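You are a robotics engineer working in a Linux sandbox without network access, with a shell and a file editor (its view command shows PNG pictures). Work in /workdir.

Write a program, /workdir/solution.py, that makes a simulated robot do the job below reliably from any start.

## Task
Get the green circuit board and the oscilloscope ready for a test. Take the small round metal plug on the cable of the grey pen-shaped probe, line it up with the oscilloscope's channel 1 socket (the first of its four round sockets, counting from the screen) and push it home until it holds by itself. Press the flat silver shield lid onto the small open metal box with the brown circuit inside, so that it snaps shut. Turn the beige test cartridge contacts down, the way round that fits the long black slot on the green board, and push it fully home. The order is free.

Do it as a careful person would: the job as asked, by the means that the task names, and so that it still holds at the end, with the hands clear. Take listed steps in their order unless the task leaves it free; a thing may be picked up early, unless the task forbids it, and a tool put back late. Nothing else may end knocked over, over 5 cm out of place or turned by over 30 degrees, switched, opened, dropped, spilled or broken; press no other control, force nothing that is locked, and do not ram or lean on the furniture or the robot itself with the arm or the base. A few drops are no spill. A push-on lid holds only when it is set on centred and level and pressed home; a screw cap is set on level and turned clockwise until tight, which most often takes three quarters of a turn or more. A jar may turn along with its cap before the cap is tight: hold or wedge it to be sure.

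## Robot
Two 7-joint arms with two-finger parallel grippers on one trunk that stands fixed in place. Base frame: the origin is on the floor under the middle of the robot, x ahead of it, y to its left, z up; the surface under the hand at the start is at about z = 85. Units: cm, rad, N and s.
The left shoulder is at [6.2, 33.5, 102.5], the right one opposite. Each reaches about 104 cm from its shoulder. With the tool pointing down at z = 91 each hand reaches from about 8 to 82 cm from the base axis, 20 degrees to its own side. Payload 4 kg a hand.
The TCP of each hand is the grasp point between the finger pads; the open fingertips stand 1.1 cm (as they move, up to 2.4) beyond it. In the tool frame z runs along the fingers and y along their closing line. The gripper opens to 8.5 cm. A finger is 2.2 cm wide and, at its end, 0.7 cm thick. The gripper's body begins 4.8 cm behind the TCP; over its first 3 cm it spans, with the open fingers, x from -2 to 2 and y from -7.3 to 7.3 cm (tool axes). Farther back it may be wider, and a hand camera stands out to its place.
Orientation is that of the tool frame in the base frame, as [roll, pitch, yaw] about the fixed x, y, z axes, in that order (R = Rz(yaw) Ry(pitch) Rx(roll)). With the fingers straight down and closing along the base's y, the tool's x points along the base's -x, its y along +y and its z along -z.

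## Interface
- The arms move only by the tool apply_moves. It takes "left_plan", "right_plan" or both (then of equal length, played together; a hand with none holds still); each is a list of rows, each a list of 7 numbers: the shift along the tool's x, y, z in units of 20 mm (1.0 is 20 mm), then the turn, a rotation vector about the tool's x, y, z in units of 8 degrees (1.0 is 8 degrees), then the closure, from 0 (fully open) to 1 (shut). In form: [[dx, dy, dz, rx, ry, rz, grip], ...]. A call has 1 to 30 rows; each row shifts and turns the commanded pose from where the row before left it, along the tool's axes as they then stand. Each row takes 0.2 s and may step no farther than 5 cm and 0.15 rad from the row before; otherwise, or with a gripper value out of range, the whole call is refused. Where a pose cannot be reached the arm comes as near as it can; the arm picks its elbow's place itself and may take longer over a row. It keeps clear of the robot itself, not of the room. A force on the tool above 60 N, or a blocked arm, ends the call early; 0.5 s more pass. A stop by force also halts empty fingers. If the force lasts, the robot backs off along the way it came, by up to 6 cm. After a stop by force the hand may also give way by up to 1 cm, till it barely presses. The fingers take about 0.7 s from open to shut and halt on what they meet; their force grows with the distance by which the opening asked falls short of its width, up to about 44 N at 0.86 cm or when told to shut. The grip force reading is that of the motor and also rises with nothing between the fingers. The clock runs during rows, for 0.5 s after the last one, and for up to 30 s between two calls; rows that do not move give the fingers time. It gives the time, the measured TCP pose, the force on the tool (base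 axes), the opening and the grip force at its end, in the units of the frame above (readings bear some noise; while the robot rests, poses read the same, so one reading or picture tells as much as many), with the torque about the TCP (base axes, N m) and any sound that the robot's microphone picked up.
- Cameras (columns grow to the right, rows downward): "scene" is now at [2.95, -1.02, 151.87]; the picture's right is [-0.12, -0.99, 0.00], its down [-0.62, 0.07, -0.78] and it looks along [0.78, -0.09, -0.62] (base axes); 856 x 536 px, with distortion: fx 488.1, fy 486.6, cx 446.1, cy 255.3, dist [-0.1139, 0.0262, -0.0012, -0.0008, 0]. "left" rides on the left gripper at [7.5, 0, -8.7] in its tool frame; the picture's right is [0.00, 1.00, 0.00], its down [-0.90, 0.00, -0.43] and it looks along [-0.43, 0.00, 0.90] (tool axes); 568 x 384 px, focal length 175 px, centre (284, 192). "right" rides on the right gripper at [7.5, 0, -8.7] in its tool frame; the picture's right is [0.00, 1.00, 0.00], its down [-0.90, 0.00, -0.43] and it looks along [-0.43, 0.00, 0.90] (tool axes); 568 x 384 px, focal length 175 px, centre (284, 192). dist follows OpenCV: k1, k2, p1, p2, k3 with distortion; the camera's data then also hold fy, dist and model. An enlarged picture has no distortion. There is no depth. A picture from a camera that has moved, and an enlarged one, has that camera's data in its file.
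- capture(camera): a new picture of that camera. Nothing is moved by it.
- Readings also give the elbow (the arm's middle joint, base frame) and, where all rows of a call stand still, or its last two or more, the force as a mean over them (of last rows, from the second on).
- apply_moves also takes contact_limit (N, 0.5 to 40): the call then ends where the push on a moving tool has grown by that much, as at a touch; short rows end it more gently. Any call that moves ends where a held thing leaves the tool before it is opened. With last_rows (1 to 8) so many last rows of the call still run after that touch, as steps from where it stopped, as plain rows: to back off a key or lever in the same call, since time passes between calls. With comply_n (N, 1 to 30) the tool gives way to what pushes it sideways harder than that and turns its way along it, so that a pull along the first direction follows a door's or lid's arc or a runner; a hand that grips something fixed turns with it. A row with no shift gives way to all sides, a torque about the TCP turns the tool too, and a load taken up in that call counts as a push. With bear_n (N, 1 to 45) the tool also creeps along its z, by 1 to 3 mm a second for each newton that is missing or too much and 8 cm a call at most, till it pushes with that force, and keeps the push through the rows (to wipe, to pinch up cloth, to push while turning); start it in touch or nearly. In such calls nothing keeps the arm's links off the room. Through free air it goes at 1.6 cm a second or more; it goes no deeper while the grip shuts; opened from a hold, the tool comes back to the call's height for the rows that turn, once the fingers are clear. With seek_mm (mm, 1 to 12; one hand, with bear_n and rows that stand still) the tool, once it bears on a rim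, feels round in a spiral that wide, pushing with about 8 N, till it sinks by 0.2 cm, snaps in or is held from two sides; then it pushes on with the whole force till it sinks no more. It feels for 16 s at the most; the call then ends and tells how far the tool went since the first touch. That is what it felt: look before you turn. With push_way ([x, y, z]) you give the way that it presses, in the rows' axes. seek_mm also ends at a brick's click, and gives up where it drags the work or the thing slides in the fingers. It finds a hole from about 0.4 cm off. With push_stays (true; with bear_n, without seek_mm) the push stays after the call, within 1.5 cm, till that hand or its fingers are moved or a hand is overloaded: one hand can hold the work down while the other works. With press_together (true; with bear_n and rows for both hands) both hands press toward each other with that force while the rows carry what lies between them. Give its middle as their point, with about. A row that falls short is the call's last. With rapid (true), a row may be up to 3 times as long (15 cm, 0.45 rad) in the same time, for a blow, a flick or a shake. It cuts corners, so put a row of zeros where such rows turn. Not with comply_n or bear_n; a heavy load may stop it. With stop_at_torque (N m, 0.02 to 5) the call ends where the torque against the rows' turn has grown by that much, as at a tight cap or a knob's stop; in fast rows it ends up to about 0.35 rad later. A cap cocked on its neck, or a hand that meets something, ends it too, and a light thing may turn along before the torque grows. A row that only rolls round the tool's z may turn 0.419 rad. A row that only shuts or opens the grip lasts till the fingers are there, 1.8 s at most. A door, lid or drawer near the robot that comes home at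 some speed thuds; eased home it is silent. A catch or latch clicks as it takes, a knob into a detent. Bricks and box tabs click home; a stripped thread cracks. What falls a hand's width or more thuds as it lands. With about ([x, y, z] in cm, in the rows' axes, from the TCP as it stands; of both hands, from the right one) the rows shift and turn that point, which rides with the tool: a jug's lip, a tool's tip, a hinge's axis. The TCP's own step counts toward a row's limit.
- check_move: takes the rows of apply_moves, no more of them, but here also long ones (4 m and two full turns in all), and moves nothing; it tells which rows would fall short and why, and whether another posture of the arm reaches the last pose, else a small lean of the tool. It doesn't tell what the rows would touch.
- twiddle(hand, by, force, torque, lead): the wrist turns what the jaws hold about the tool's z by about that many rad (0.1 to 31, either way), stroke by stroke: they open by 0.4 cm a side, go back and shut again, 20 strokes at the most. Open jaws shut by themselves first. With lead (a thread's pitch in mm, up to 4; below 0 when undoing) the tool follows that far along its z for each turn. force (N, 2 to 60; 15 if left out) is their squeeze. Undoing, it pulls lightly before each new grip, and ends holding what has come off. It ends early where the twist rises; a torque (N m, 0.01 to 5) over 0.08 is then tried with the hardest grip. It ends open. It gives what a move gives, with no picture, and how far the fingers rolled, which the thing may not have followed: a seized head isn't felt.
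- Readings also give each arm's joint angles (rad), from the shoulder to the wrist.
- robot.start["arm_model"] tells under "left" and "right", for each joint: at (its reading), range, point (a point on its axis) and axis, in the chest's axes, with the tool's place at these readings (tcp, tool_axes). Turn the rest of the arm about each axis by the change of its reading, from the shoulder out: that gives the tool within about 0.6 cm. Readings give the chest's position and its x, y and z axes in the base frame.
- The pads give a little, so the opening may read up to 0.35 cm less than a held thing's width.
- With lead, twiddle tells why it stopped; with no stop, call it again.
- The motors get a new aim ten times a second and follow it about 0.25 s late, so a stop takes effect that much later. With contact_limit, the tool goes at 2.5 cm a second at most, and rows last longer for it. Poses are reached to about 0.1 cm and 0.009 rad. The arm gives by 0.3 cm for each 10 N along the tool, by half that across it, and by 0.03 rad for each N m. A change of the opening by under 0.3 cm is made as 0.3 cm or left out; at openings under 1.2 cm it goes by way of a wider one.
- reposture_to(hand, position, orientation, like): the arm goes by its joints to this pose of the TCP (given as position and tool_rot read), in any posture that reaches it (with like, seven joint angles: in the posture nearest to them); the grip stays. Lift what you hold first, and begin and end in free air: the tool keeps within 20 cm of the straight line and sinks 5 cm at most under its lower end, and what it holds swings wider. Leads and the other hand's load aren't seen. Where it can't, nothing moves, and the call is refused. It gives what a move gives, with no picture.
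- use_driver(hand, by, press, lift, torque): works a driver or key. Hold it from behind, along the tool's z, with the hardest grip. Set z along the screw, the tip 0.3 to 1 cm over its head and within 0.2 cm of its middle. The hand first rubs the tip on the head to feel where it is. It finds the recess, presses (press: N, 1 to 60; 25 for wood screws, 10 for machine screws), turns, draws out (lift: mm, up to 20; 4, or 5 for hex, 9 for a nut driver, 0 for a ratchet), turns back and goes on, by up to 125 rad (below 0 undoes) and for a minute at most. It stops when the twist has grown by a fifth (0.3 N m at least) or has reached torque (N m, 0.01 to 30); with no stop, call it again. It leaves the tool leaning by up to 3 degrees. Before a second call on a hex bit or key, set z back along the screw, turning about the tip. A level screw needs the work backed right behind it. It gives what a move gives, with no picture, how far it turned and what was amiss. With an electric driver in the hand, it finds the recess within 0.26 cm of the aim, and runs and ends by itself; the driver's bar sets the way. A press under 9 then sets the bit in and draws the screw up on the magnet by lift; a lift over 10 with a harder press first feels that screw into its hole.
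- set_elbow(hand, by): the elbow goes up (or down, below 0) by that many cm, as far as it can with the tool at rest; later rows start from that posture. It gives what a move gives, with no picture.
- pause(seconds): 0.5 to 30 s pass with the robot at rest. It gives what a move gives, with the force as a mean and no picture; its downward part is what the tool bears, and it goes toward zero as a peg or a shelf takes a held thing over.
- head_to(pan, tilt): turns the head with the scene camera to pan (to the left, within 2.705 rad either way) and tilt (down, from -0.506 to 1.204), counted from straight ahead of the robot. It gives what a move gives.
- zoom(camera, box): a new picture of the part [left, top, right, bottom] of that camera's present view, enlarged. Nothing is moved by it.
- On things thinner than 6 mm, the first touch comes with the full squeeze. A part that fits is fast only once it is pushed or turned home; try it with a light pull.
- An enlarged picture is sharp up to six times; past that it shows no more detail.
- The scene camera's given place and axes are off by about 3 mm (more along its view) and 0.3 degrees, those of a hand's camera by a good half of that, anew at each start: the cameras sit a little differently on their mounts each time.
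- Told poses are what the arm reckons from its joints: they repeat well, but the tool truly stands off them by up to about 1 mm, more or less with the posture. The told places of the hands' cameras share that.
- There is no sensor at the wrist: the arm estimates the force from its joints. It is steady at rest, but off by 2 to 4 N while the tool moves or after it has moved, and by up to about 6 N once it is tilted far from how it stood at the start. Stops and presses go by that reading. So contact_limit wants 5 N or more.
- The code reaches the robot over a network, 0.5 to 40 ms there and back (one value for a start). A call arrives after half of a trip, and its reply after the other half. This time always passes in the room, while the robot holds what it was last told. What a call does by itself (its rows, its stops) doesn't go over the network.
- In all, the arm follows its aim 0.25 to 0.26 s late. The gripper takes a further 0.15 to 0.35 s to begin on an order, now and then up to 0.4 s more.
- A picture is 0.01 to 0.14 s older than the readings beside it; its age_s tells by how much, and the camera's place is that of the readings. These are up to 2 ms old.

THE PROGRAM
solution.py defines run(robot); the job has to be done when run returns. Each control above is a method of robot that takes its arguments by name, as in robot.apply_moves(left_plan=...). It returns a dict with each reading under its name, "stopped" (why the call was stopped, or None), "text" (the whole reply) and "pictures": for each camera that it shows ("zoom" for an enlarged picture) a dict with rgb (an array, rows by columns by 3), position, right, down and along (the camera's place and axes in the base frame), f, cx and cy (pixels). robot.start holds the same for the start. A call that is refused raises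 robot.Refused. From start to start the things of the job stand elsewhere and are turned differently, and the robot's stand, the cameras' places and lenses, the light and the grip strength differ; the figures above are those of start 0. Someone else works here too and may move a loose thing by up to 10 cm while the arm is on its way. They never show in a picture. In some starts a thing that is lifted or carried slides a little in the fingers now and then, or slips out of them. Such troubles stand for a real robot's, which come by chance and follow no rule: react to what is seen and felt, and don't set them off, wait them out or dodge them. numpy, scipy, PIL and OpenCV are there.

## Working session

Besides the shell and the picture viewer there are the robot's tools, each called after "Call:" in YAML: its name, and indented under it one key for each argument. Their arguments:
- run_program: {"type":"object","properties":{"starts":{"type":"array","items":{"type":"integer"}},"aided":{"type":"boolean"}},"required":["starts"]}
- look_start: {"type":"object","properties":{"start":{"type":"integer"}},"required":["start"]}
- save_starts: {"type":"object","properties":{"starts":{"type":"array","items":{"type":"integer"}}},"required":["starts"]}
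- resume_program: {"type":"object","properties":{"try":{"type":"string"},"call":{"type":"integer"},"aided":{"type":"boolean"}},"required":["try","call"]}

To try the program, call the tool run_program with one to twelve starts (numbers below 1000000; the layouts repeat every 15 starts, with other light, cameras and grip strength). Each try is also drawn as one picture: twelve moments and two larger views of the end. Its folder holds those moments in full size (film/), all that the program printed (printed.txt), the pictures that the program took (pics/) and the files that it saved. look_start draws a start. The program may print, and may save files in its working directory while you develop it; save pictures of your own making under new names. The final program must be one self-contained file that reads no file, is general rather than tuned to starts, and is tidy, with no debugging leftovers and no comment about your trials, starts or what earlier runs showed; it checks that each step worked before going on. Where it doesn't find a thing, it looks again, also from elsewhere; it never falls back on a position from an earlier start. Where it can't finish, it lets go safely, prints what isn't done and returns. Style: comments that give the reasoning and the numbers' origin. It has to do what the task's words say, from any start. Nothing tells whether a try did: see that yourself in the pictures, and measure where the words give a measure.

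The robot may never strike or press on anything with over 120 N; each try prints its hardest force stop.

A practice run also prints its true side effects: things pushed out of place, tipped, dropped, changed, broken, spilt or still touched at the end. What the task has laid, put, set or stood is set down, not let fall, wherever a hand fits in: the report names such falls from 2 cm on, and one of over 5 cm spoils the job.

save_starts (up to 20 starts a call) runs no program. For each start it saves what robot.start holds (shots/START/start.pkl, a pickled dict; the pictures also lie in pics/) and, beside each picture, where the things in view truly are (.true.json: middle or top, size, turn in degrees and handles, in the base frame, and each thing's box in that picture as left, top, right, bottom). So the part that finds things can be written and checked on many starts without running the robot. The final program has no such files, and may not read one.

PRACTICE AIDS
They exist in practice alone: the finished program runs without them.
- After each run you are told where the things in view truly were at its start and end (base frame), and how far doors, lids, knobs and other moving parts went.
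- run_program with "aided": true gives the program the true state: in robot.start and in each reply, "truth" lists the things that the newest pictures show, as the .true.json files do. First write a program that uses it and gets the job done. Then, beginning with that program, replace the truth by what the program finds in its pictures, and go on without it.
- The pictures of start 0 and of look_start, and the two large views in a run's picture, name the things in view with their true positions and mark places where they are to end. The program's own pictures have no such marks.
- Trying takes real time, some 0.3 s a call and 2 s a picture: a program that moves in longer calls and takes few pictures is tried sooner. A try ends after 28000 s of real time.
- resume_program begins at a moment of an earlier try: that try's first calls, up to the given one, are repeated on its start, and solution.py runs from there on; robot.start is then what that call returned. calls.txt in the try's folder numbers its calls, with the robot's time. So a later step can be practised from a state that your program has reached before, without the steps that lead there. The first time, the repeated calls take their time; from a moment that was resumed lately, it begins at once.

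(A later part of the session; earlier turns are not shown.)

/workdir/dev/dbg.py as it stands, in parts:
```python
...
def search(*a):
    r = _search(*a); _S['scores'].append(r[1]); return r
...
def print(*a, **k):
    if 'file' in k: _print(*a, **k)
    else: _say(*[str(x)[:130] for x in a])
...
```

Call:
run_program:
  starts: [60,64,66,67,68,69,70,71,72,58,59]

```text
start 60: the program ran to its end; ended at 17 s after 6 calls; force stops 0; side effects: none; picture: runs/032_start60/film.png
truly, at the start (base frame, cm): probe plug middle [71.3, -54.0, 85.7], turned -90.0 degrees; oscilloscope middle [96.7, 7.8, 94.3], turned -90.0 degrees; modulator box middle [64.5, 37.0, 86.4], turned -173.0 degrees; circuit board middle [57.8, 4.2, 86.3], turned -84.0 degrees; scrap tin middle [48.5, -14.0, 87.0], turned -90.0 degrees; board power switch middle [47.0, 10.9, 87.3], slid to 0.0 (shut 0.0, open 0.5)
truly, at the end (base frame, cm): probe plug middle [71.3, -54.0, 85.7], turned -90.0 degrees; oscilloscope middle [96.7, 7.8, 94.3], turned -90.0 degrees; modulator box middle [64.5, 37.0, 86.4], turned -173.0 degrees; circuit board middle [57.8, 4.2, 86.3], turned -84.0 degrees; new carbon filter middle [34.0, -63.8, 85.6], turned 0.0 degrees; pliers middle [58.1, -67.3, 85.8], turned 0.0 degrees; probe cable middle [58.8, -47.8, 85.2]; meter lead middle [56.0, 71.4, 85.4]; flux brush middle [59.8, -61.0, 86.0], turned 0.0 degrees
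truly, parts that move: board power switch slides from 0 (shut) to 5 (open) mm: 0 at the start, 0 to 0 on the way, 0 at the end
Traceback (most recent call last):
  File "solution.py", line 1487, in run
    try: _run(robot)
         ~~~~^^^^^^^
  File "solution.py", line 1522, in _run
    return _whole(robot)
  File "solution.py", line 1362, in run
    undone = [name for name, step in steps.items() if not job.complete(step)]
                                                          ~~~~~~~~~~~~^^^^^^
  File "solution.py", line 1339, in complete
    if any(self.attempt(step) for _ in range(4)):
       ~~~^^^^^^^^^^^^^^^^^^^^^^^^^^^^^^^^^^^^^^
  File "solution.py", line 1339, in <genexpr>
    if any(self.attempt(step) for _ in range(4)):
           ~~~~~~~~~~~~^^^^^^
  File "solution.py", line 1328, in attempt
    action()
    ~~~~~~^^
  File "solution.py", line 1151, in shut_lid
    self.inspect(hand, BOX, lambda box: shift(place(box) + (-7, 0, 7)) @ tool())
    ~~~~~~~~~~~~^^^^^^^^^^^^^^^^^^^^^^^^^^^^^^^^^^^^^^^^^^^^^^^^^^^^^^^^^^^^^^^^
  File "solution.py", line 926, in inspect
    guess = self.whereabouts(part, passed)
  File "solution.py", line 896, in whereabouts
    pose = locate(views(), part, *region, fallen, passed)
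  File "solution.py", line 1411, in locate
    _p('locate', part.name, 'head' if len(views) > 1 else f'v{views[0].n}', None if p is None else np.r_[place(p), heading(p[:, 0]), p[2, 2]], np.array(_S['scores'][1::2]))
                                                              ~~~~~^^^
IndexError: list index out of range

start 64: the program ran to its end; ended at 17 s after 6 calls; force stops 0; side effects: none; picture: runs/032_start64/film.png
truly, at the start (base frame, cm): probe plug middle [71.3, -54.0, 85.7], turned -90.0 degrees; oscilloscope middle [96.7, 7.8, 94.3], turned -90.0 degrees; modulator box middle [47.4, 6.1, 86.4], turned 178.0 degrees; circuit board middle [75.7, 7.9, 86.3], turned 6.0 degrees; scrap tin middle [48.5, -14.0, 87.0], turned -90.0 degrees; power connector middle [54.7, 14.6, 86.2], turned -161.0 degrees
truly, at the end (base frame, cm): probe plug middle [71.3, -54.0, 85.7], turned -90.0 degrees; oscilloscope middle [96.7, 7.8, 94.3], turned -90.0 degrees; modulator box middle [47.4, 6.1, 86.4], turned 178.0 degrees; circuit board middle [75.7, 7.9, 86.3], turned 6.0 degrees; new carbon filter middle [34.0, -63.8, 85.6], turned 0.0 degrees; pliers middle [58.1, -67.3, 85.8], turned 0.0 degrees; probe cable middle [58.8, -47.8, 85.2]; meter lead middle [56.0, 71.4, 85.4]; flux brush middle [59.8, -61.0, 86.0], turned 0.0 degrees
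Traceback (most recent call last):
  File "solution.py", line 1487, in run
    try: _run(robot)
         ~~~~^^^^^^^
  File "solution.py", line 1522, in _run
    return _whole(robot)
  File "solution.py", line 1362, in run
    undone = [name for name, step in steps.items() if not job.complete(step)]
                                                          ~~~~~~~~~~~~^^^^^^
  File "solution.py", line 1339, in complete
    if any(self.attempt(step) for _ in range(4)):
       ~~~^^^^^^^^^^^^^^^^^^^^^^^^^^^^^^^^^^^^^^
  File "solution.py", line 1339, in <genexpr>
    if any(self.attempt(step) for _ in range(4)):
           ~~~~~~~~~~~~^^^^^^
  File "solution.py", line 1328, in attempt
    action()
    ~~~~~~^^
  File "solution.py", line 1151, in shut_lid
    self.inspect(hand, BOX, lambda box: shift(place(box) + (-7, 0, 7)) @ tool())
    ~~~~~~~~~~~~^^^^^^^^^^^^^^^^^^^^^^^^^^^^^^^^^^^^^^^^^^^^^^^^^^^^^^^^^^^^^^^^
  File "solution.py", line 926, in inspect
    guess = self.whereabouts(part, passed)
  File "solution.py", line 896, in whereabouts
    pose = locate(views(), part, *region, fallen, passed)
  File "solution.py", line 1411, in locate
    _p('locate', part.name, 'head' if len(views) > 1 else f'v{views[0].n}', None if p is None else np.r_[place(p), heading(p[:, 0]), p[2, 2]], np.array(_S['scores'][1::2]))
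                                                              ~~~~~^^^
IndexError: list index out of range

start 66: the program ran to its end; ended at 1578 s after 1185 calls; force stops 0; side effects: none; picture: runs/032_start66/film.png
truly, at the start (base frame, cm): probe plug middle [71.3, -54.0, 85.7], turned -90.0 degrees; oscilloscope middle [96.7, 7.8, 94.3], turned -90.0 degrees; modulator box middle [63.5, 26.3, 86.4], turned 177.0 degrees; circuit board middle [66.7, 5.6, 86.3], turned -90.0 degrees; scrap tin middle [48.5, -14.0, 87.0], turned -90.0 degrees; reset button middle [56.5, -1.7, 86.7], slid to -0.0 (shut 0.0, open 0.2); pulled capacitor middle [54.6, 16.8, 85.5], turned 105.0 degrees; board power switch middle [56.6, 13.3, 87.3], slid to 0.0 (shut 0.0, open 0.5); pulled capacitor middle [56.0, 19.9, 85.5], turned -56.0 degrees
truly, at the end (base frame, cm): probe plug middle [71.3, -54.0, 85.7], turned -90.0 degrees; oscilloscope middle [96.7, 7.8, 94.3], turned -90.0 degrees; modulator box middle [63.5, 26.3, 86.4], turned 177.0 degrees; circuit board middle [66.7, 5.6, 86.3], turned -90.0 degrees; test cartridge middle [58.9, 31.3, 87.1], turned -130.0 degrees; pulled capacitor middle [57.8, 22.3, 85.5], turned -127.0 degrees; pulled capacitor middle [56.0, 19.9, 85.5], turned -56.0 degrees; channel switch middle [63.2, 23.9, 86.5], slid to -0.0 (shut 0.0, open 0.4); pulled capacitor middle [60.2, 22.0, 85.5], turned -131.0 degrees; pulled capacitor middle [59.8, 19.8, 85.5], turned -178.0 degrees; pulled capacitor middle [54.6, 16.8, 85.5], turned 105.0 degrees; pulled capacitor middle [57.1, 17.3, 85.5], turned 129.0 degrees; pulled capacitor middle [60.0, 17.5, 85.5], turned -154.0 degrees; board power switch middle [56.6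, 13.3, 87.3], slid to 0.0 (shut 0.0, open 0.5); grid mat middle [68.0, 24.5, 85.1], turned -90.0 degrees; shield lid middle [72.5, 37.5, 85.4], turned -90.0 degrees
truly, parts that move: reset button slides from 0 (shut) to 2 (open) mm: -0 at the start, -0 to -0 on the way, -0 at the end; board power switch slides from 0 (shut) to 5 (open) mm: 0 at the start, 0 to 0 on the way, 0 at the end; output button slides from 0 (shut) to 2 (open) mm: -0 at the start, -0 to -0 on the way, -0 at the end; voltage dial turns from 0 (shut) to 270 (open) degrees: 0 at the start, 0 to 0 on the way, 0 at the end; extractor switch turns from 0 (shut) to 24 (open) degrees: -0 at the start, -0 to -0 on the way, -0 at the end; trace down button slides from 0 (shut) to 2 (open) mm: -0 at the start, -0 to -0 on the way, -0 at the end; channel switch slides from 0 (shut) to 4 (open) mm: -0 at the start, -0 to -0 on the way, -0 at the end
 54.9 #36 STAGED DROP ('cartL', 0.5) [60.62 29.13 92.63]
 57.3 #38 Trouble: staged drop.
180.5 #129 Trouble: the cartridge cannot be made out.
322.5 #234 Trouble: the cartridge cannot be made out.
458.6 #339 Trouble: the cartridge cannot be made out.
596.4 #444 Trouble: the cartridge cannot be made out.
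737.6 #549 Trouble: the cartridge cannot be made out.
880.0 #654 Trouble: the cartridge cannot be made out.
1016.5 #759 Trouble: the cartridge cannot be made out.
1154.2 #864 Trouble: the cartridge cannot be made out.
1293.2 #969 Trouble: the cartridge cannot be made out.
1433.2 #1074 Trouble: the cartridge cannot be made out.
1570.0 #1179 Trouble: the cartridge cannot be made out.
1573.2 #1181 result False

start 67: the program ran to its end; ended at 154 s after 101 calls; force stops 0; side effects: none; picture: runs/032_start67/film.png
truly, at the start (base frame, cm): probe plug middle [71.3, -54.0, 85.7], turned -90.0 degrees; oscilloscope middle [96.7, 7.8, 94.3], turned -90.0 degrees; modulator box middle [51.4, 37.1, 86.4], turned -51.0 degrees; circuit board middle [66.7, 5.6, 86.3], turned -90.0 degrees; scrap tin middle [48.5, -14.0, 87.0], turned -90.0 degrees
truly, at the end (base frame, cm): probe plug middle [71.3, -54.0, 85.7], turned -90.0 degrees; oscilloscope middle [96.7, 7.8, 94.3], turned -90.0 degrees; modulator box middle [51.4, 37.1, 86.4], turned -51.0 degrees; circuit board middle [66.7, 5.6, 86.3], turned -90.0 degrees; test cartridge middle [60.2, 4.8, 89.9], turned -90.0 degrees; board power switch middle [56.6, 13.3, 87.3], slid to 0.0 (shut 0.0, open 0.5); pulled capacitor middle [54.6, 16.8, 85.5], turned 105.0 degrees; pulled capacitor middle [57.1, 17.3, 85.5], turned 129.0 degrees; scrap tin middle [48.5, -14.0, 87.0], turned -90.0 degrees; pulled capacitor middle [60.0, 17.5, 85.5], turned -154.0 degrees; pulled capacitor middle [56.0, 19.9, 85.5], turned -56.0 degrees; pulled capacitor middle [59.8, 19.8, 85.5], turned -178.0 degrees; pulled capacitor middle [57.8, 22.3, 85.5], turned -127.0 degrees; pulled capacitor middle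 [60.2, 22.0, 85.5], turned -131.0 degrees; wire middle [71.4, 19.7, 85.4]; iron cord middle [69.6, -16.9, 87.2]
truly, parts that move: channel switch slides from 0 (shut) to 4 (open) mm: 0 at the start, 0 to 0 on the way, 0 at the end; output button slides from 0 (shut) to 2 (open) mm: -0 at the start, -0 to -0 on the way, -0 at the end; voltage dial turns from 0 (shut) to 270 (open) degrees: 0 at the start, 0 to 0 on the way, 0 at the end; extractor switch turns from 0 (shut) to 24 (open) degrees: -0 at the start, -0 to -0 on the way, -0 at the end; board power switch slides from 0 (shut) to 5 (open) mm: 0 at the start, 0 to 0 on the way, 0 at the end; volts knob turns from 0 (shut) to 270 (open) degrees: 0 at the start, 0 to 0 on the way, 0 at the end; reset button slides from 0 (shut) to 2 (open) mm: -0 at the start, -0 to -0 on the way, -0 at the end; auto button slides from 0 (shut) to 2 (open) mm: -0 at the start, -0 to -0 on the way, -0 at the end
 57.5 #36 STAGED DROP ('cartL', 1) [40.12 13.19 93.74]
 59.8 #38 Trouble: staged drop.
148.9 #97 result True

start 68: the program ran to its end; ended at 161 s after 110 calls; force stops 0; side effects: none; picture: runs/032_start68/film.png
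truly, at the start (base frame, cm): probe plug middle [71.3, -64.0, 85.7], turned -90.0 degrees; oscilloscope middle [96.6, -2.2, 94.3], turned -90.0 degrees; modulator box middle [47.7, 23.2, 86.4], turned 67.0 degrees; circuit board middle [66.7, -4.4, 86.3], turned -90.0 degrees; scrap tin middle [48.5, -24.0, 87.0], turned -90.0 degrees
truly, at the end (base frame, cm): probe plug middle [71.3, -64.0, 85.7], turned -90.0 degrees; oscilloscope middle [96.6, -2.2, 94.3], turned -90.0 degrees; modulator box middle [47.7, 23.2, 86.4], turned 67.0 degrees; circuit board middle [66.7, -4.4, 86.3], turned -90.0 degrees; test cartridge middle [47.3, 2.4, 85.9], turned -165.0 degrees; reset button middle [56.5, -11.7, 86.7], slid to -0.0 (shut 0.0, open 0.2); pulled capacitor middle [60.0, 7.5, 85.5], turned -154.0 degrees; pulled capacitor middle [59.8, 9.8, 85.5], turned -178.0 degrees; scrap tin middle [48.5, -24.0, 87.0], turned -90.0 degrees; grid mat middle [68.0, 14.5, 85.1], turned -90.0 degrees; wire middle [71.3, 9.7, 85.4]; wire middle [71.3, 10.7, 85.4]; power connector middle [75.7, 15.8, 86.2], turned 103.0 degrees; iron cord middle [69.6, -26.9, 87.2]; shield lid middle [72.5, 27.5, 85.4], turned -90.0 degrees
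truly, parts that move: channel switch slides from 0 (shut) to 4 (open) mm: 0 at the start, 0 to 0 on the way, 0 at the end; voltage dial turns from 0 (shut) to 270 (open) degrees: 0 at the start, 0 to 0 on the way, 0 at the end; extractor switch turns from 0 (shut) to 24 (open) degrees: -0 at the start, -0 to -0 on the way, -0 at the end; output button slides from 0 (shut) to 2 (open) mm: -0 at the start, -0 to -0 on the way, -0 at the end; eraser start button slides from 0 (shut) to 2 (open) mm: -0 at the start, -0 to -0 on the way, -0 at the end; reset button slides from 0 (shut) to 2 (open) mm: -0 at the start, -0 to -0 on the way, -0 at the end
 85.5 #53 STAGED DROP ('cartR', 0.45) [48.88 -3.9  95.8 ]
 87.7 #55 Trouble: staged drop.
101.8 #62 Trouble: the left hand cannot reach [49. -1. 95.].
109.2 #68 Trouble: the left hand cannot reach [49. -1. 95.].
114.1 #72 Trouble: the left hand cannot reach [49. -1. 95.].
118.9 #76 Trouble: the left hand cannot reach [49. -1. 95.].
123.8 #80 Trouble: the left hand cannot reach [49. -1. 95.].
129.1 #84 Trouble: the left hand cannot reach [49. -1. 95.].
134.2 #88 Trouble: the left hand cannot reach [49. -1. 95.].
138.6 #92 Trouble: the left hand cannot reach [49. -1. 95.].
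143.4 #96 Trouble: the left hand cannot reach [49. -1. 95.].
148.1 #100 Trouble: the left hand cannot reach [49. -1. 95.].
152.9 #104 Trouble: the left hand cannot reach [49. -1. 95.].
155.4 #106 result False

start 69: the program ran to its end; ended at 138 s after 107 calls; force stops 1, the hardest at 60 N; side effects: none; picture: runs/032_start69/film.png
truly, at the start (base frame, cm): probe plug middle [71.3, -54.0, 85.7], turned -90.0 degrees; oscilloscope middle [96.7, 7.8, 94.3], turned -90.0 degrees; modulator box middle [65.1, 37.3, 86.4], turned -142.0 degrees; circuit board middle [66.7, 5.6, 86.3], turned -90.0 degrees; scrap tin middle [48.5, -14.0, 87.0], turned -90.0 degrees; board power switch middle [56.6, 13.3, 87.3], slid to 0.0 (shut 0.0, open 0.5)
truly, at the end (base frame, cm): probe plug middle [71.3, -54.0, 85.7], turned -90.0 degrees; oscilloscope middle [96.7, 7.8, 94.3], turned -90.0 degrees; modulator box middle [65.1, 37.3, 86.4], turned -142.0 degrees; circuit board middle [66.7, 5.6, 86.3], turned -90.0 degrees; reset button middle [56.5, -1.7, 86.7], slid to -0.0 (shut 0.0, open 0.2); board power switch middle [56.6, 13.3, 87.3], slid to 0.0 (shut 0.0, open 0.5); test cartridge middle [62.8, -2.3, 87.4], turned -104.0 degrees; scrap tin middle [48.5, -14.0, 87.0], turned -90.0 degrees; pulled capacitor middle [54.6, 16.8, 85.5], turned 105.0 degrees; pulled capacitor middle [57.1, 17.3, 85.5], turned 129.0 degrees; pulled capacitor middle [56.0, 19.9, 85.5], turned -56.0 degrees; pulled capacitor middle [60.2, 22.0, 85.5], turned -131.0 degrees; iron cord middle [69.6, -16.9, 87.2]; wire middle [71.4, 19.7, 85.4]; grid mat middle [68.0, 24.5, 85.1], turned -90.0 degrees; wire middle [71.6, 19.9, 85.4]
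truly, parts that move: board power switch slides from 0 (shut) to 5 (open) mm: 0 at the start, 0 to 0 on the way, 0 at the end; output button slides from 0 (shut) to 2 (open) mm: -0 at the start, -0 to -0 on the way, -0 at the end; voltage dial turns from 0 (shut) to 270 (open) degrees: 0 at the start, 0 to 0 on the way, 0 at the end; extractor switch turns from 0 (shut) to 24 (open) degrees: -0 at the start, -0 to -0 on the way, -0 at the end; timebase knob turns from 0 (shut) to 270 (open) degrees: 0 at the start, 0 to 0 on the way, 0 at the end; auto button slides from 0 (shut) to 2 (open) mm: -0 at the start, -0 to -0 on the way, -0 at the end; run stop button slides from 0 (shut) to 2 (open) mm: -0 at the start, -0 to -0 on the way, -0 at the end; reset button slides from 0 (shut) to 2 (open) mm: -0 at the start, -0 to -0 on the way, -0 at the end
 86.2 #53 STAGED DROP ('cartR', 1) [59.68 -1.27 95.8 ]
 88.4 #55 Trouble: staged drop.
 99.4 #61 Trouble: the left hand cannot reach [ 58.   0. 104.].
105.3 #65 Trouble: the left hand cannot reach [58.  0. 95.].
108.6 #69 Trouble: the left hand cannot reach [58.  0. 95.].
111.6 #73 Trouble: the left hand cannot reach [58.  0. 95.].
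114.8 #77 Trouble: the left hand cannot reach [58.  0. 95.].
118.0 #81 Trouble: the left hand cannot reach [58.  0. 95.].
120.9 #85 Trouble: the left hand cannot reach [58.  0. 95.].
123.7 #89 Trouble: the left hand cannot reach [58.  0. 95.].
126.5 #93 Trouble: the left hand cannot reach [58.  0. 95.].
129.3 #97 Trouble: the left hand cannot reach [58.  0. 95.].
132.1 #101 Trouble: the left hand cannot reach [58.  0. 95.].
133.5 #103 result False

start 70: the program ran to its end; ended at 399 s after 268 calls; force stops 0; side effects: none; picture: runs/032_start70/film.png
truly, at the start (base frame, cm): probe plug middle [71.3, -49.0, 85.7], turned -90.0 degrees; oscilloscope middle [96.7, 12.8, 94.3], turned -90.0 degrees; modulator box middle [63.7, 36.0, 86.4], turned 104.0 degrees; circuit board middle [66.7, 10.6, 86.3], turned -90.0 degrees; scrap tin middle [48.5, -9.0, 87.0], turned -90.0 degrees
truly, at the end (base frame, cm): probe plug middle [37.0, -19.4, 85.7], turned 120.0 degrees; oscilloscope middle [96.7, 12.8, 94.3], turned -90.0 degrees; modulator box middle [63.7, 36.0, 86.4], turned 104.0 degrees; circuit board middle [66.7, 10.6, 86.3], turned -90.0 degrees; probe cable middle [53.3, -36.2, 85.7]; scrap tin middle [48.5, -9.0, 87.0], turned -90.0 degrees; new carbon filter middle [35.8, -56.1, 85.6], turned -3.0 degrees; oscilloscope probe middle [67.6, -36.0, 85.5], turned 0.0 degrees; reset button middle [56.5, 3.3, 86.7], slid to -0.0 (shut 0.0, open 0.2)
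truly, parts that move: board power switch slides from 0 (shut) to 5 (open) mm: 0 at the start, 0 to 0 on the way, 0 at the end; top tool unit drawer slides from 0 (shut) to 465 (open) mm: 0 at the start, 0 to 0 on the way, 0 at the end; reset button slides from 0 (shut) to 2 (open) mm: -0 at the start, -0 to -0 on the way, -0 at the end
 56.5 #37 STAGED DROP ('plug', 1) [ 56.04 -42.9   96.99]
 58.8 #39 Trouble: staged drop.
 95.8 #62 Trouble: the right hand cannot reach [ 37. -29.  89.].
125.8 #82 Trouble: the right hand cannot reach [ 37. -29.  89.].
155.1 #102 Trouble: the right hand cannot reach [ 37. -29.  89.].
185.6 #122 Trouble: the right hand cannot reach [ 37. -29.  89.].
214.8 #142 Trouble: the right hand cannot reach [ 37. -29.  89.].
245.0 #162 Trouble: the right hand cannot reach [ 37. -29.  89.].
274.7 #182 Trouble: the right hand cannot reach [ 37. -29.  89.].
304.1 #202 Trouble: the right hand cannot reach [ 37. -29.  89.].
334.0 #222 Trouble: the right hand cannot reach [ 37. -29.  89.].
363.0 #242 Trouble: the right hand cannot reach [ 37. -29.  89.].
391.3 #262 Trouble: the right hand cannot reach [ 37. -29.  89.].
393.8 #264 result False

start 71: the program ran to its end; ended at 139 s after 109 calls; force stops 0; side effects: none; picture: runs/032_start71/film.png
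truly, at the start (base frame, cm): probe plug middle [71.3, -49.0, 85.7], turned -90.0 degrees; oscilloscope middle [96.7, 12.8, 94.3], turned -90.0 degrees; modulator box middle [52.2, 29.8, 86.4], turned 14.0 degrees; circuit board middle [69.8, 8.7, 86.3], turned -89.0 degrees; scrap tin middle [48.5, -9.0, 87.0], turned -90.0 degrees
truly, at the end (base frame, cm): probe plug middle [57.9, -15.8, 85.9], turned -51.0 degrees; oscilloscope middle [96.7, 12.8, 94.3], turned -90.0 degrees; modulator box middle [52.2, 29.8, 86.4], turned 14.0 degrees; circuit board middle [69.8, 8.7, 86.3], turned -89.0 degrees; reset button middle [59.7, 1.2, 86.7], slid to -0.0 (shut 0.0, open 0.2); scrap tin middle [48.5, -9.0, 87.0], turned -90.0 degrees; iron cord middle [69.6, -11.9, 87.2]; board power switch middle [59.6, 16.2, 87.3], slid to 0.0 (shut 0.0, open 0.5); soldering mat middle [70.1, -17.9, 85.2], turned -90.0 degrees; soldering iron middle [73.8, -25.1, 89.6], turned -12.0 degrees; pulled capacitor middle [54.6, 21.8, 85.5], turned 105.0 degrees; pulled capacitor middle [57.1, 22.3, 85.5], turned 129.0 degrees; pulled capacitor middle [60.0, 22.5, 85.5], turned -154.0 degrees; clear tip cover middle [83.8, -6.4, 85.8], turned -90.0 degrees; wound wire tangle middle [87.1, -7.9, 90.0], turned -90.0 degrees; pulled capacitor middle [59.8, 24.8, 85.5], turned -178.0 degrees
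truly, parts that move: channel switch slides from 0 (shut) to 4 (open) mm: 0 at the start, 0 to 0 on the way, 0 at the end; temperature dial turns from 0 (shut) to 270 (open) degrees: 0 at the start, 0 to 0 on the way, 0 at the end; reset button slides from 0 (shut) to 2 (open) mm: -0 at the start, -0 to -0 on the way, -0 at the end; trigger level knob turns from 0 (shut) to 270 (open) degrees: 135 at the start, 135 to 135 on the way, 135 at the end; timebase knob turns from 0 (shut) to 270 (open) degrees: 0 at the start, 0 to 0 on the way, 0 at the end; board power switch slides from 0 (shut) to 5 (open) mm: 0 at the start, 0 to 0 on the way, 0 at the end
 58.0 #38 STAGED DROP ('plug', 2) [ 55.11 -15.08  96.99]
 60.2 #40 Trouble: staged drop.
101.8 #71 Trouble: the plug cannot be made out.
108.6 #75 Trouble: the right hand cannot reach [65.  1. 96.].
112.4 #79 Trouble: the right hand cannot reach [65.  1. 96.].
116.0 #83 Trouble: the right hand cannot reach [65.  1. 96.].
119.6 #87 Trouble: the right hand cannot reach [65.  1. 96.].
123.4 #91 Trouble: the right hand cannot reach [65.  1. 96.].
127.1 #95 Trouble: the right hand cannot reach [65.  1. 96.].
128.5 #97 Trouble: the right hand cannot reach [65.  1. 96.].
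129.9 #99 Trouble: the right hand cannot reach [65.  1. 96.].
131.4 #101 Trouble: the right hand cannot reach [65.  1. 96.].
135.0 #105 Trouble: the right hand cannot reach [65.  1. 96.].
135.0 #105 result False

start 72: the program ran to its end; ended at 425 s after 269 calls; force stops 0; side effects: none; picture: runs/032_start72/film.png
truly, at the start (base frame, cm): probe plug middle [71.3, -54.0, 85.7], turned -90.0 degrees; oscilloscope middle [96.7, 7.8, 94.3], turned -90.0 degrees; modulator box middle [56.5, 33.9, 86.4], turned -31.0 degrees; circuit board middle [66.7, 5.6, 86.3], turned -90.0 degrees; scrap tin middle [48.5, -14.0, 87.0], turned -90.0 degrees; board power switch middle [56.6, 13.3, 87.3], slid to 0.0 (shut 0.0, open 0.5)
truly, at the end (base frame, cm): probe plug middle [67.2, 5.8, 87.1], turned 125.0 degrees; oscilloscope middle [96.7, 7.8, 94.3], turned -90.0 degrees; modulator box middle [56.5, 33.9, 86.4], turned -31.0 degrees; circuit board middle [66.7, 5.6, 86.3], turned -90.0 degrees; board power switch middle [56.6, 13.3, 87.3], slid to 0.0 (shut 0.0, open 0.5); grid mat middle [68.0, 24.5, 85.1], turned -90.0 degrees; wire middle [71.4, 19.7, 85.4]; wire middle [71.3, 20.7, 85.4]; wire middle [71.6, 19.9, 85.4]; wire middle [72.0, 19.5, 85.4]; power connector middle [75.7, 25.8, 86.2], turned 103.0 degrees; scrap tin middle [48.5, -14.0, 87.0], turned -90.0 degrees; shield lid middle [72.5, 37.5, 85.4], turned -90.0 degrees
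truly, parts that move: board power switch slides from 0 (shut) to 5 (open) mm: 0 at the start, 0 to 0 on the way, 0 at the end; alcohol spray trigger turns from 0 (shut) to 20 (open) degrees: -0 at the start, -0 to -0 on the way, -0 at the end; temperature dial turns from 0 (shut) to 270 (open) degrees: 0 at the start, 0 to 0 on the way, 0 at the end; volts knob turns from 0 (shut) to 270 (open) degrees: 0 at the start, 0 to 0 on the way, 0 at the end; timebase knob turns from 0 (shut) to 270 (open) degrees: 0 at the start, 0 to 0 on the way, 0 at the end; trigger level knob turns from 0 (shut) to 270 (open) degrees: 135 at the start, 135 to 135 on the way, 135 at the end; run stop button slides from 0 (shut) to 2 (open) mm: -0 at the start, -0 to -0 on the way, -0 at the end; oscilloscope power button slides from 0 (shut) to 2 (open) mm: -0 at the start, -0 to -0 on the way, -0 at the end
 57.6 #37 STAGED DROP ('plug', 3) [66.07  4.13 97.9 ]
 59.9 #39 Trouble: staged drop.
 75.5 #51 Trouble: the plug is no longer under the hand.
163.8 #101 Trouble: the plug cannot be made out.
270.9 #168 Trouble: the plug cannot be made out.
377.8 #235 Trouble: the right hand cannot reach [68. 17. 93.].
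382.9 #239 Trouble: the right hand cannot reach [64. 19. 95.].
389.0 #243 Trouble: the right hand cannot reach [64. 19. 95.].
394.6 #247 Trouble: the right hand cannot reach [64. 19. 95.].
400.4 #251 Trouble: the right hand cannot reach [64. 19. 95.].
406.1 #255 Trouble: the right hand cannot reach [64. 19. 95.].
411.4 #259 Trouble: the right hand cannot reach [64. 19. 95.].
416.9 #263 Trouble: the right hand cannot reach [64. 19. 95.].
419.9 #265 result False

start 58: the program ran to its end; ended at 522 s after 235 calls; force stops 0; side effects: none; picture: runs/032_start58/film.png
truly, at the start (base frame, cm): probe plug middle [71.3, -54.0, 85.7], turned -90.0 degrees; oscilloscope middle [96.7, 7.8, 94.3], turned -90.0 degrees; modulator box middle [59.2, 32.5, 86.4], turned -175.0 degrees; circuit board middle [71.4, 6.0, 86.3], turned 2.0 degrees; scrap tin middle [48.5, -14.0, 87.0], turned -90.0 degrees; power connector middle [51.0, 14.4, 86.2], turned -166.0 degrees; wire middle [56.2, 10.2, 85.4]
truly, at the end (base frame, cm): probe plug middle [71.3, -54.0, 85.7], turned -90.0 degrees; oscilloscope middle [96.7, 7.8, 94.3], turned -90.0 degrees; modulator box middle [59.2, 32.5, 86.4], turned -175.0 degrees; circuit board middle [71.4, 6.0, 86.3], turned 2.0 degrees; new carbon filter middle [34.0, -63.8, 85.6], turned 0.0 degrees; power connector middle [51.0, 14.4, 86.2], turned -166.0 degrees; test cartridge middle [53.4, 2.2, 85.9], turned -149.0 degrees; scrap tin middle [48.5, -14.0, 87.0], turned -90.0 degrees; wire middle [56.2, 10.2, 85.4]; wire middle [56.9, 10.5, 85.4]; wire middle [57.2, 10.3, 85.4]; wire middle [57.3, 10.9, 85.4]
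truly, parts that move: output button slides from 0 (shut) to 2 (open) mm: -0 at the start, -0 to -0 on the way, -0 at the end; voltage dial turns from 0 (shut) to 270 (open) degrees: 0 at the start, 0 to 0 on the way, 0 at the end; extractor switch turns from 0 (shut) to 24 (open) degrees: -0 at the start, -0 to -0 on the way, -0 at the end; board power switch slides from 0 (shut) to 5 (open) mm: 0 at the start, 0 to 0 on the way, 0 at the end
 86.4 #53 STAGED DROP ('cartR', 0.3) [50.36  0.73 95.87]
 88.6 #55 Trouble: staged drop.
105.2 #64 Trouble: the left hand cannot reach [52.  3. 96.].
114.4 #70 Trouble: the left hand cannot reach [53.  3. 95.].
152.1 #89 Trouble: the cartridge cannot be made out.
225.4 #124 Trouble: the cartridge cannot be made out.
266.7 #139 Trouble: the cartridge cannot be made out.
308.7 #154 Trouble: the cartridge cannot be made out.
350.1 #169 Trouble: the cartridge cannot be made out.
390.8 #184 Trouble: the cartridge cannot be made out.
431.3 #199 Trouble: the cartridge cannot be made out.
472.6 #214 Trouble: the cartridge cannot be made out.
513.9 #229 Trouble: the cartridge cannot be made out.
517.3 #231 result False

start 59: the program ran to its end; ended at 140 s after 107 calls; force stops 0; side effects: none; picture: runs/032_start59/film.png
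truly, at the start (base frame, cm): probe plug middle [71.3, -54.0, 85.7], turned -90.0 degrees; oscilloscope middle [96.7, 7.8, 94.3], turned -90.0 degrees; modulator box middle [60.0, 27.6, 86.4], turned -25.0 degrees; circuit board middle [69.1, 4.2, 86.3], turned -86.0 degrees; scrap tin middle [48.5, -14.0, 87.0], turned -90.0 degrees
truly, at the end (base frame, cm): probe plug middle [71.3, -54.0, 85.7], turned -90.0 degrees; oscilloscope middle [96.7, 7.8, 94.3], turned -90.0 degrees; modulator box middle [60.0, 27.6, 86.4], turned -25.0 degrees; circuit board middle [69.1, 4.2, 86.3], turned -86.0 degrees; board power switch middle [58.5, 11.2, 87.3], slid to 0.0 (shut 0.0, open 0.5); test cartridge middle [55.3, 0.3, 86.3], turned -101.0 degrees; scrap tin middle [48.5, -14.0, 87.0], turned -90.0 degrees; reset button middle [59.4, -3.8, 86.7], slid to -0.0 (shut 0.0, open 0.2); pulled capacitor middle [54.6, 16.8, 85.5], turned 105.0 degrees; wire middle [72.8, 18.6, 85.4]; iron cord middle [69.6, -16.9, 87.2]; wire middle [73.0, 18.8, 85.4]; wire middle [73.5, 18.5, 85.4]; grid mat middle [68.0, 24.5, 85.1], turned -90.0 degrees; wire middle [72.7, 19.6, 85.4]; soldering mat middle [70.1, -22.9, 85.2], turned -90.0 degrees
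truly, parts that move: output button slides from 0 (shut) to 2 (open) mm: -0 at the start, -0 to -0 on the way, -0 at the end; voltage dial turns from 0 (shut) to 270 (open) degrees: 0 at the start, 0 to 0 on the way, 0 at the end; extractor switch turns from 0 (shut) to 24 (open) degrees: -0 at the start, -0 to -0 on the way, -0 at the end; timebase knob turns from 0 (shut) to 270 (open) degrees: 0 at the start, 0 to 0 on the way, 0 at the end; auto button slides from 0 (shut) to 2 (open) mm: -0 at the start, -0 to -0 on the way, -0 at the end; run stop button slides from 0 (shut) to 2 (open) mm: -0 at the start, -0 to -0 on the way, -0 at the end; board power switch slides from 0 (shut) to 5 (open) mm: 0 at the start, 0 to 0 on the way, 0 at the end; reset button slides from 0 (shut) to 2 (open) mm: -0 at the start, -0 to -0 on the way, -0 at the end
 88.6 #53 STAGED DROP ('cartR', 0.8) [58.65 -2.17 95.91]
 90.9 #55 Trouble: staged drop.
102.8 #61 Trouble: the left hand cannot reach [ 59.   0. 104.].
106.9 #65 Trouble: the left hand cannot reach [59.  0. 95.].
110.0 #69 Trouble: the left hand cannot reach [59.  0. 95.].
113.3 #73 Trouble: the left hand cannot reach [59.  0. 95.].
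116.6 #77 Trouble: the left hand cannot reach [59.  0. 95.].
119.9 #81 Trouble: the left hand cannot reach [59.  0. 95.].
122.8 #85 Trouble: the left hand cannot reach [59.  0. 95.].
125.7 #89 Trouble: the left hand cannot reach [59.  0. 95.].
128.6 #93 Trouble: the left hand cannot reach [59.  0. 95.].
131.4 #97 Trouble: the left hand cannot reach [59.  0. 95.].
134.3 #101 Trouble: the left hand cannot reach [59.  0. 95.].
135.8 #103 result False
```

```bash
cd /workdir
grep -h "SLID" runs/02[2-9]_*/log.txt runs/030_*/log.txt | grep -v " lid " | awk '{$1="";print}' | cut -c1-110 | sort | head -70; ls -d runs/02[2-6]_* runs/030_* | wc -l
```

```text
 SLID left cartridge v14 [-0.08 -0. 0.24] [-0.04 0.23 0.13] match 0.92 4 open 7.19
 SLID left cartridge v15 [-0.13 -0. 0.24] [ 0.06 0.67 -0.08] match 0.89 4 open 7.21
 SLID left cartridge v15 [-0.25 -0.01 0.2 ] [-0.03 0.4 0.09] match 0.90 4 open 7.21
 SLID left cartridge v15 [-0.48 0. 0.47] [-0.07 0.3 -0.02] match 0.91 4 open 7.2
 SLID left cartridge v19 [-0.49 0. 0.26] [-0.04 -0.28 -0.01] match 0.93 4 open 7.19
 SLID left cartridge v24 [-0.15 0. 0.31] [ 0.19 2.74 -0.22] match 0.90 4 open 7.2
 SLID left cartridge v26 [-0.34 -0. 0.54] [ 0.17 -0.15 -0.09] match 0.90 4 open 7.2
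 SLID left cartridge v50 [-0.53 0. 0.81] [ 0.06 -4.23 -0. ] match 0.93 4 open 7.2
 SLID left cartridge v7 [-0.53 -0. 0.82] [ 0.13 -3.61 0.04] match 0.94 4 open 7.2
 SLID right cartridge v19 [-0.07 -0.01 0.29] [ 0.04 0.27 -0.08] match 0.94 4 open 1.39
 SLID right cartridge v19 [-0.23 -0.01 0.09] [-0.02 -0.1 0.05] match 0.90 4 open 1.4
 SLID right cartridge v19 [-0.25 -0.02 0.6 ] [ 0.03 0.84 -0.01] match 0.86 4 open 1.41
 SLID right cartridge v20 [ 0.56 -0.02 -0.14] [-0.03 0.8 -0.4 ] match 0.80 4 open 1.41
 SLID right cartridge v20 [-0.03 -0.02 -0.64] [ -0.13 -23.57 -0.12] match 0.71 71 open 1.4
 SLID right cartridge v21 [-0.56 0.03 0.07] [-0.08 0.93 0.23] match 0.84 4 open 1.41
 SLID right cartridge v21 [0.06 0.05 0.62] [ 0.35 22.88 0.09] match 0.84 71 open 1.4
 SLID right cartridge v23 [-0.14 -0.01 0.46] [-0.15 0.19 0. ] match 0.83 4 open 1.39
 SLID right cartridge v54 [-0.25 -0.01 0.62] [0.02 0.62 0.02] match 0.90 4 open 1.41
 SLID right plug v28 [-0.52 0.01 0.36] [-0.15 -1.93 0.08] match 0.88 4 open 1.48
 SLID right plug v29 [-0.12 0.01 0.21] [ 0.07 1.63 -0.07] match 0.94 4 open 1.5
 SLID right plug v29 [-0.14 0.02 0.27] [ 0.1 7.21 -0.11] match 0.85 71 open 1.48
 SLID right plug v37 [ 0.56 -0.01 -0.99] [ 0.05 -6.63 -0.04] match 0.82 71 open 1.48
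 SLID right plug v38 [-0.62 -0.01 1.06] [-0.12 9.04 0.1 ] match 0.85 71 open 1.48
 SLID right plug v43 [-0.11 0.01 0.19] [ 0.01 1.57 -0.02] match 0.97 4 open 1.48
 SLID right plug v66 [-0.13 0.02 0.21] [ 0.14 1.71 -0.11] match 0.88 4 open 1.47
50
```

```bash
cd /workdir; for s in 68 69 70 71; do echo == $s; sed -n '/STAGED/,$p' runs/032_start$s/log.txt | cut -c1-260 | head -22; done
```

```text
== 68
 85.5 #53 STAGED DROP ('cartR', 0.45) [48.88 -3.9  95.8 ]
 87.7 #55 Trouble: staged drop.
 97.3 unfold left [-101.   -9.  -41.   94.  -11.   84.   30.] [-2. 21. -1. 71.  0. 88.  0.] 5.1 s
101.8 #62 Trouble: the left hand cannot reach [49. -1. 95.].
109.2 #68 Trouble: the left hand cannot reach [49. -1. 95.].
114.1 #72 Trouble: the left hand cannot reach [49. -1. 95.].
118.9 #76 Trouble: the left hand cannot reach [49. -1. 95.].
123.8 #80 Trouble: the left hand cannot reach [49. -1. 95.].
129.1 #84 Trouble: the left hand cannot reach [49. -1. 95.].
134.2 #88 Trouble: the left hand cannot reach [49. -1. 95.].
138.6 #92 Trouble: the left hand cannot reach [49. -1. 95.].
143.4 #96 Trouble: the left hand cannot reach [49. -1. 95.].
148.1 #100 Trouble: the left hand cannot reach [49. -1. 95.].
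152.9 #104 Trouble: the left hand cannot reach [49. -1. 95.].
155.4 #106 result False
157.0   call 107 STOP stopped in row 3 (left hand): the arm was blocked (hand on the other arm); the commanded p []
159.7   call 109 STOP stopped in row 2 (right hand): the arm was blocked (hand on the other arm); the commanded  []
161.0 most turned shoulder left 50 [-55.  50. -72. 107. -20.  56.  92.]
161.0 most turned shoulder right 6 [-17.  -9.  26.  96.   2.  83.  12.]
== 69
 86.2 #53 STAGED DROP ('cartR', 1) [59.68 -1.27 95.8 ]
 88.4 #55 Trouble: staged drop.
 97.5 unfold left [-92.  -8. -35.  94. -10.  84.  27.] [-1. 20. -1. 72.  0. 88.  1.] 4.7 s
 99.4   call 61   ['left hand out of reach, approached as far as the arm can: row 7 (row 7: the arm would meet the other arm; short by 2.7 cm and 0.07 rad)']
 99.4 #61 Trouble: the left hand cannot reach [ 58.   0. 104.].
105.3   call 65   ['left hand out of reach, approached as far as the arm can: row 2 (row 2: the arm would meet the other arm; short by 1.6 cm and 0.035 rad)']
105.3 #65 Trouble: the left hand cannot reach [58.  0. 95.].
107.1   call 67   ['right hand out of reach, approached as far as the arm can: row 1 (row 1: the arm would meet the other arm; short by 1.2 cm and 0.0 rad)']
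108.6   call 69   ['left hand out of reach, approached as far as the arm can: row 1 (row 1: the arm would meet the other arm; short by 2.5 cm and 0.052 rad)']
108.6 #69 Trouble: the left hand cannot reach [58.  0. 95.].
110.2   call 71   ['right hand out of reach, approached as far as the arm can: row 1 (row 1: the arm would meet the other arm; short by 1.3 cm and 0.0 rad)']
111.6   call 73   ['left hand out of reach, approached as far as the arm can: row 1 (row 1: the arm would meet the other arm; short by 2.5 cm and 0.052 rad)']
111.6 #73 Trouble: the left hand cannot reach [58.  0. 95.].
113.4   call 75   ['right hand out of reach, approached as far as the arm can: row 1 (row 1: the arm would meet the other arm; short by 1.3 cm and 0.0 rad)']
114.8   call 77   ['left hand out of reach, approached as far as the arm can: row 1 (row 1: the arm would meet the other arm; short by 2.5 cm and 0.052 rad)']
114.8 #77 Trouble: the left hand cannot reach [58.  0. 95.].
116.6   call 79   ['right hand out of reach, approached as far as the arm can: row 1 (row 1: the arm would meet the other arm; short by 1.3 cm and 0.0 rad)']
118.0   call 81   ['left hand out of reach, approached as far as the arm can: row 1 (row 1: the arm would meet the other arm; short by 2.5 cm and 0.052 rad)']
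118.0 #81 Trouble: the left hand cannot reach [58.  0. 95.].
119.4   call 83   ['right hand out of reach, approached as far as the arm can: row 1 (row 1: the arm would meet the other arm; short by 1.3 cm and 0.0 rad)']
120.9   call 85   ['left hand out of reach, approached as far as the arm can: row 1 (row 1: the arm would meet the other arm; short by 2.5 cm and 0.052 rad)']
120.9 #85 Trouble: the left hand cannot reach [58.  0. 95.].
== 70
 56.5 #37 STAGED DROP ('plug', 1) [ 56.04 -42.9   96.99]
 57.6   call 38   ['heard: thud']
 58.8 #39 Trouble: staged drop.
 67.7 locate plug v8 [ 55.66 -42.31  85.73  10.     1.  ] [0.96 0.94 0.9 ]
 69.6 locate plug v9 [ 55.76 -42.31  85.73  10.     1.  ] [0.96 0.93 0.89]
 69.6 measure plug v10 [ 55.86 -42.28  85.98   7.35  14.11] match [0.85 0.82 0.79 0.7 ]
 74.6 measure plug v11 [ 55.83 -42.24  85.86   7.26   0.  ] match [0.7  0.7  0.67 0.67]
 81.5   call 54 STOP stopped in row 9 (right hand): the force on the tool changed by as much as was asked; the  []
 83.5 seize plug call 56 opening 1.48 grip 42.3 F [-1.2 -0.7 -1.5] tcp z 87.81 in tool [ 0.07 -0.02  1.95]
 83.5 LAY DOWN plug
 91.3   call 59 STOP stopped in row 14 (right hand): the force on the tool changed by as much as was asked; the []
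 95.8   call 62   ['right hand out of reach, approached as far as the arm can: row 5 (row 5: joint 6, 7 at its end (1 is at the shoulder); short by 0.8 cm and 0.07 rad)']
 95.8 #62 Trouble: the right hand cannot reach [ 37. -29.  89.].
 98.1   call 64   ['right hand out of reach, approached as far as the arm can: row 4 (row 4: joint 6, 7 at its end (1 is at the shoulder); short by 1.3 cm and 0.0 rad)']
100.9 locate plug v12 [ 36.99 -20.07  85.73  90.     1.  ] [0.96 0.93 0.89]
100.9 measure plug v13 [ 37.01 -20.18  85.84  89.64   0.  ] match [0.85 0.79 0.73 0.7 ]
106.2 measure plug v14 [ 36.98 -20.05  85.9   89.8    0.  ] match [0.7  0.7  0.7  0.58]
113.4   call 74 STOP stopped in row 11 (right hand): the force on the tool changed by as much as was asked; the []
115.7 seize plug call 76 opening 1.48 grip 42.7 F [ 0.5 -1.1 -2.1] tcp z 87.55 in tool [ 0.03 -0.03  1.65]
115.7 LAY DOWN plug
121.3   call 79 STOP stopped in row 14 (right hand): the force on the tool changed by as much as was asked; the []
125.8   call 82   ['right hand out of reach, approached as far as the arm can: row 5 (row 5: joint 6, 7 at its end (1 is at the shoulder); short by 0.7 cm and 0.07 rad)']
== 71
 58.0 #38 STAGED DROP ('plug', 2) [ 55.11 -15.08  96.99]
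 59.1   call 39   ['heard: thud']
 60.2 #40 Trouble: staged drop.
 67.8 locate plug v8 [ 45.3  -11.48  85.73 -14.     1.  ] [0.86 0.84 0.83]
 70.0 locate plug v9 [ 37.9   -5.28  85.73 -12.     1.  ] [0.85 0.85 0.84]
 72.4 locate plug v10 [ 27.3  -11.18  85.73  30.     1.  ] [0.93 0.92 0.91]
 75.1 locate plug v11 [ 17.7  -10.58  86.83   0.     1.  ] [0.84 0.85 0.85]
 78.0 locate plug v12 None [0.28 0.32 0.36]
 92.2 locate plug head [  74.5     2.62   87.93 -156.      1.  ] [0.74 0.74 0.78]
101.8 locate plug v13 [65.    3.42 85.73 86.    1.  ] [0.83 0.79 0.76]
101.8 #71 Trouble: the plug cannot be made out.
108.6   call 75   ['right hand out of reach, approached as far as the arm can: row 4 (row 4: joint 7 at its end (1 is at the shoulder); short by 1.0 cm and 0.122 rad)']
108.6 #75 Trouble: the right hand cannot reach [65.  1. 96.].
110.5   call 77   ['right hand out of reach, approached as far as the arm can: row 1 (row 1: joint 7 at its end (1 is at the shoulder); short by 0.4 cm and 0.0 rad)']
112.4   call 79   ['right hand out of reach, approached as far as the arm can: row 1 (row 1: joint 7 at its end (1 is at the shoulder); short by 1.0 cm and 0.122 rad)']
112.4 #79 Trouble: the right hand cannot reach [65.  1. 96.].
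114.2   call 81   ['right hand out of reach, approached as far as the arm can: row 1 (row 1: joint 7 at its end (1 is at the shoulder); short by 0.4 cm and 0.0 rad)']
116.0   call 83   ['right hand out of reach, approached as far as the arm can: row 1 (row 1: joint 7 at its end (1 is at the shoulder); short by 1.1 cm and 0.122 rad)']
116.0 #83 Trouble: the right hand cannot reach [65.  1. 96.].
117.8   call 85   ['right hand out of reach, approached as far as the arm can: row 1 (row 1: joint 7 at its end (1 is at the shoulder); short by 0.5 cm and 0.0 rad)']
119.6   call 87   ['right hand out of reach, approached as far as the arm can: row 1 (row 1: joint 7 at its end (1 is at the shoulder); short by 1.2 cm and 0.122 rad)']
119.6 #87 Trouble: the right hand cannot reach [65.  1. 96.].
```

```bash
cd /workdir; python3 - <<'EOF'
import glob, re, numpy as np
for f in sorted(glob.glob('runs/02[26]_*/log.txt') + glob.glob('runs/030_*/log.txt') + glob.glob('runs/021_*/log.txt')):
    ev = []; t0 = 0; bad = False
    for l in open(f):
        w = l.split()
        if len(w) < 3: continue
        if w[1] == 'seize': t0 = float(w[0]); ev.append('|' + w[2][:4])
        elif w[1] in ('SLID', 'grip'):
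            m = np.array(re.search(r'\[(.*?)\]', l).group(1).split(), float); n = np.linalg.norm(m)
            if n > .13: ev.append('%.0fs:%.2f' % (float(w[0]) - t0, n)); bad = True
        elif 'left the tool' in l or 'does not show' in l:
            if 'Trouble' in l: ev.append('%.0fs:OUT' % (float(w[0]) - t0)); bad = True
    if bad: print(f[5:-8], ' '.join(ev))
EOF
```

```text
021_start34 |lid |cart |cart 81s:1.04 164s:0.99 183s:0.18 219s:0.60
021_start38 |lid |cart |cart 3s:0.13 |plug
021_start40 |lid |cart |cart 3s:0.13 |plug 26s:0.13
021_start43 |lid |cart 15s:0.42 |cart |plug 27s:0.22
022_start49 |lid |cart |cart 19s:0.58 32s:0.57 |plug 75s:0.15
022_start50 |lid |cart |cart 3s:0.14 |plug
022_start51 |lid 39s:OUT |cart 18s:0.55 |cart 16s:0.48 |plug 27s:0.18 33s:0.14
022_start52 |lid |cart 15s:0.27 |cart |plug
022_start54 |lid 9s:0.13 |cart |cart |plug
022_start56 |lid 10s:OUT |cart |cart |plug 27s:0.63 35s:0.14
022_start57 |lid |cart 15s:0.67 |cart 16s:0.64 33s:0.62 |plug 27s:0.19
022_start58 |lid |cart |cart 3s:0.15 |plug
026_start75 |lid |cart 2s:0.16 |cart |plug
026_start77 |lid |cart |cart 16s:0.25 |plug
026_start79 |lid 7s:OUT |lid 35s:0.25 |cart 15s:0.34 |cart |plug 28s:1.14 37s:1.23 84s:0.22
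026_start80 |lid |cart 2s:0.25 |cart |plug
026_start81 |lid |cart 16s:0.32 |cart |plug 34s:0.24
026_start84 |lid |cart |cart 16s:0.14 |plug
026_start85 |lid 9s:OUT |lid 6s:OUT |lid |lid |lid |lid |lid |lid |cart 16s:0.97 |cart 15s:0.67 |plug 33s:0.25
030_start100 |lid |cart |cart |plug 28s:0.15
030_start92 |lid |cart |cart 16s:0.30 |plug 27s:0.17
030_start93 |lid 2s:OUT |lid 5s:OUT |lid |cart 17s:0.64 |cart |plug
030_start97 |lid |cart |cart 16s:0.65 |plug 35s:0.30 82s:0.17
```

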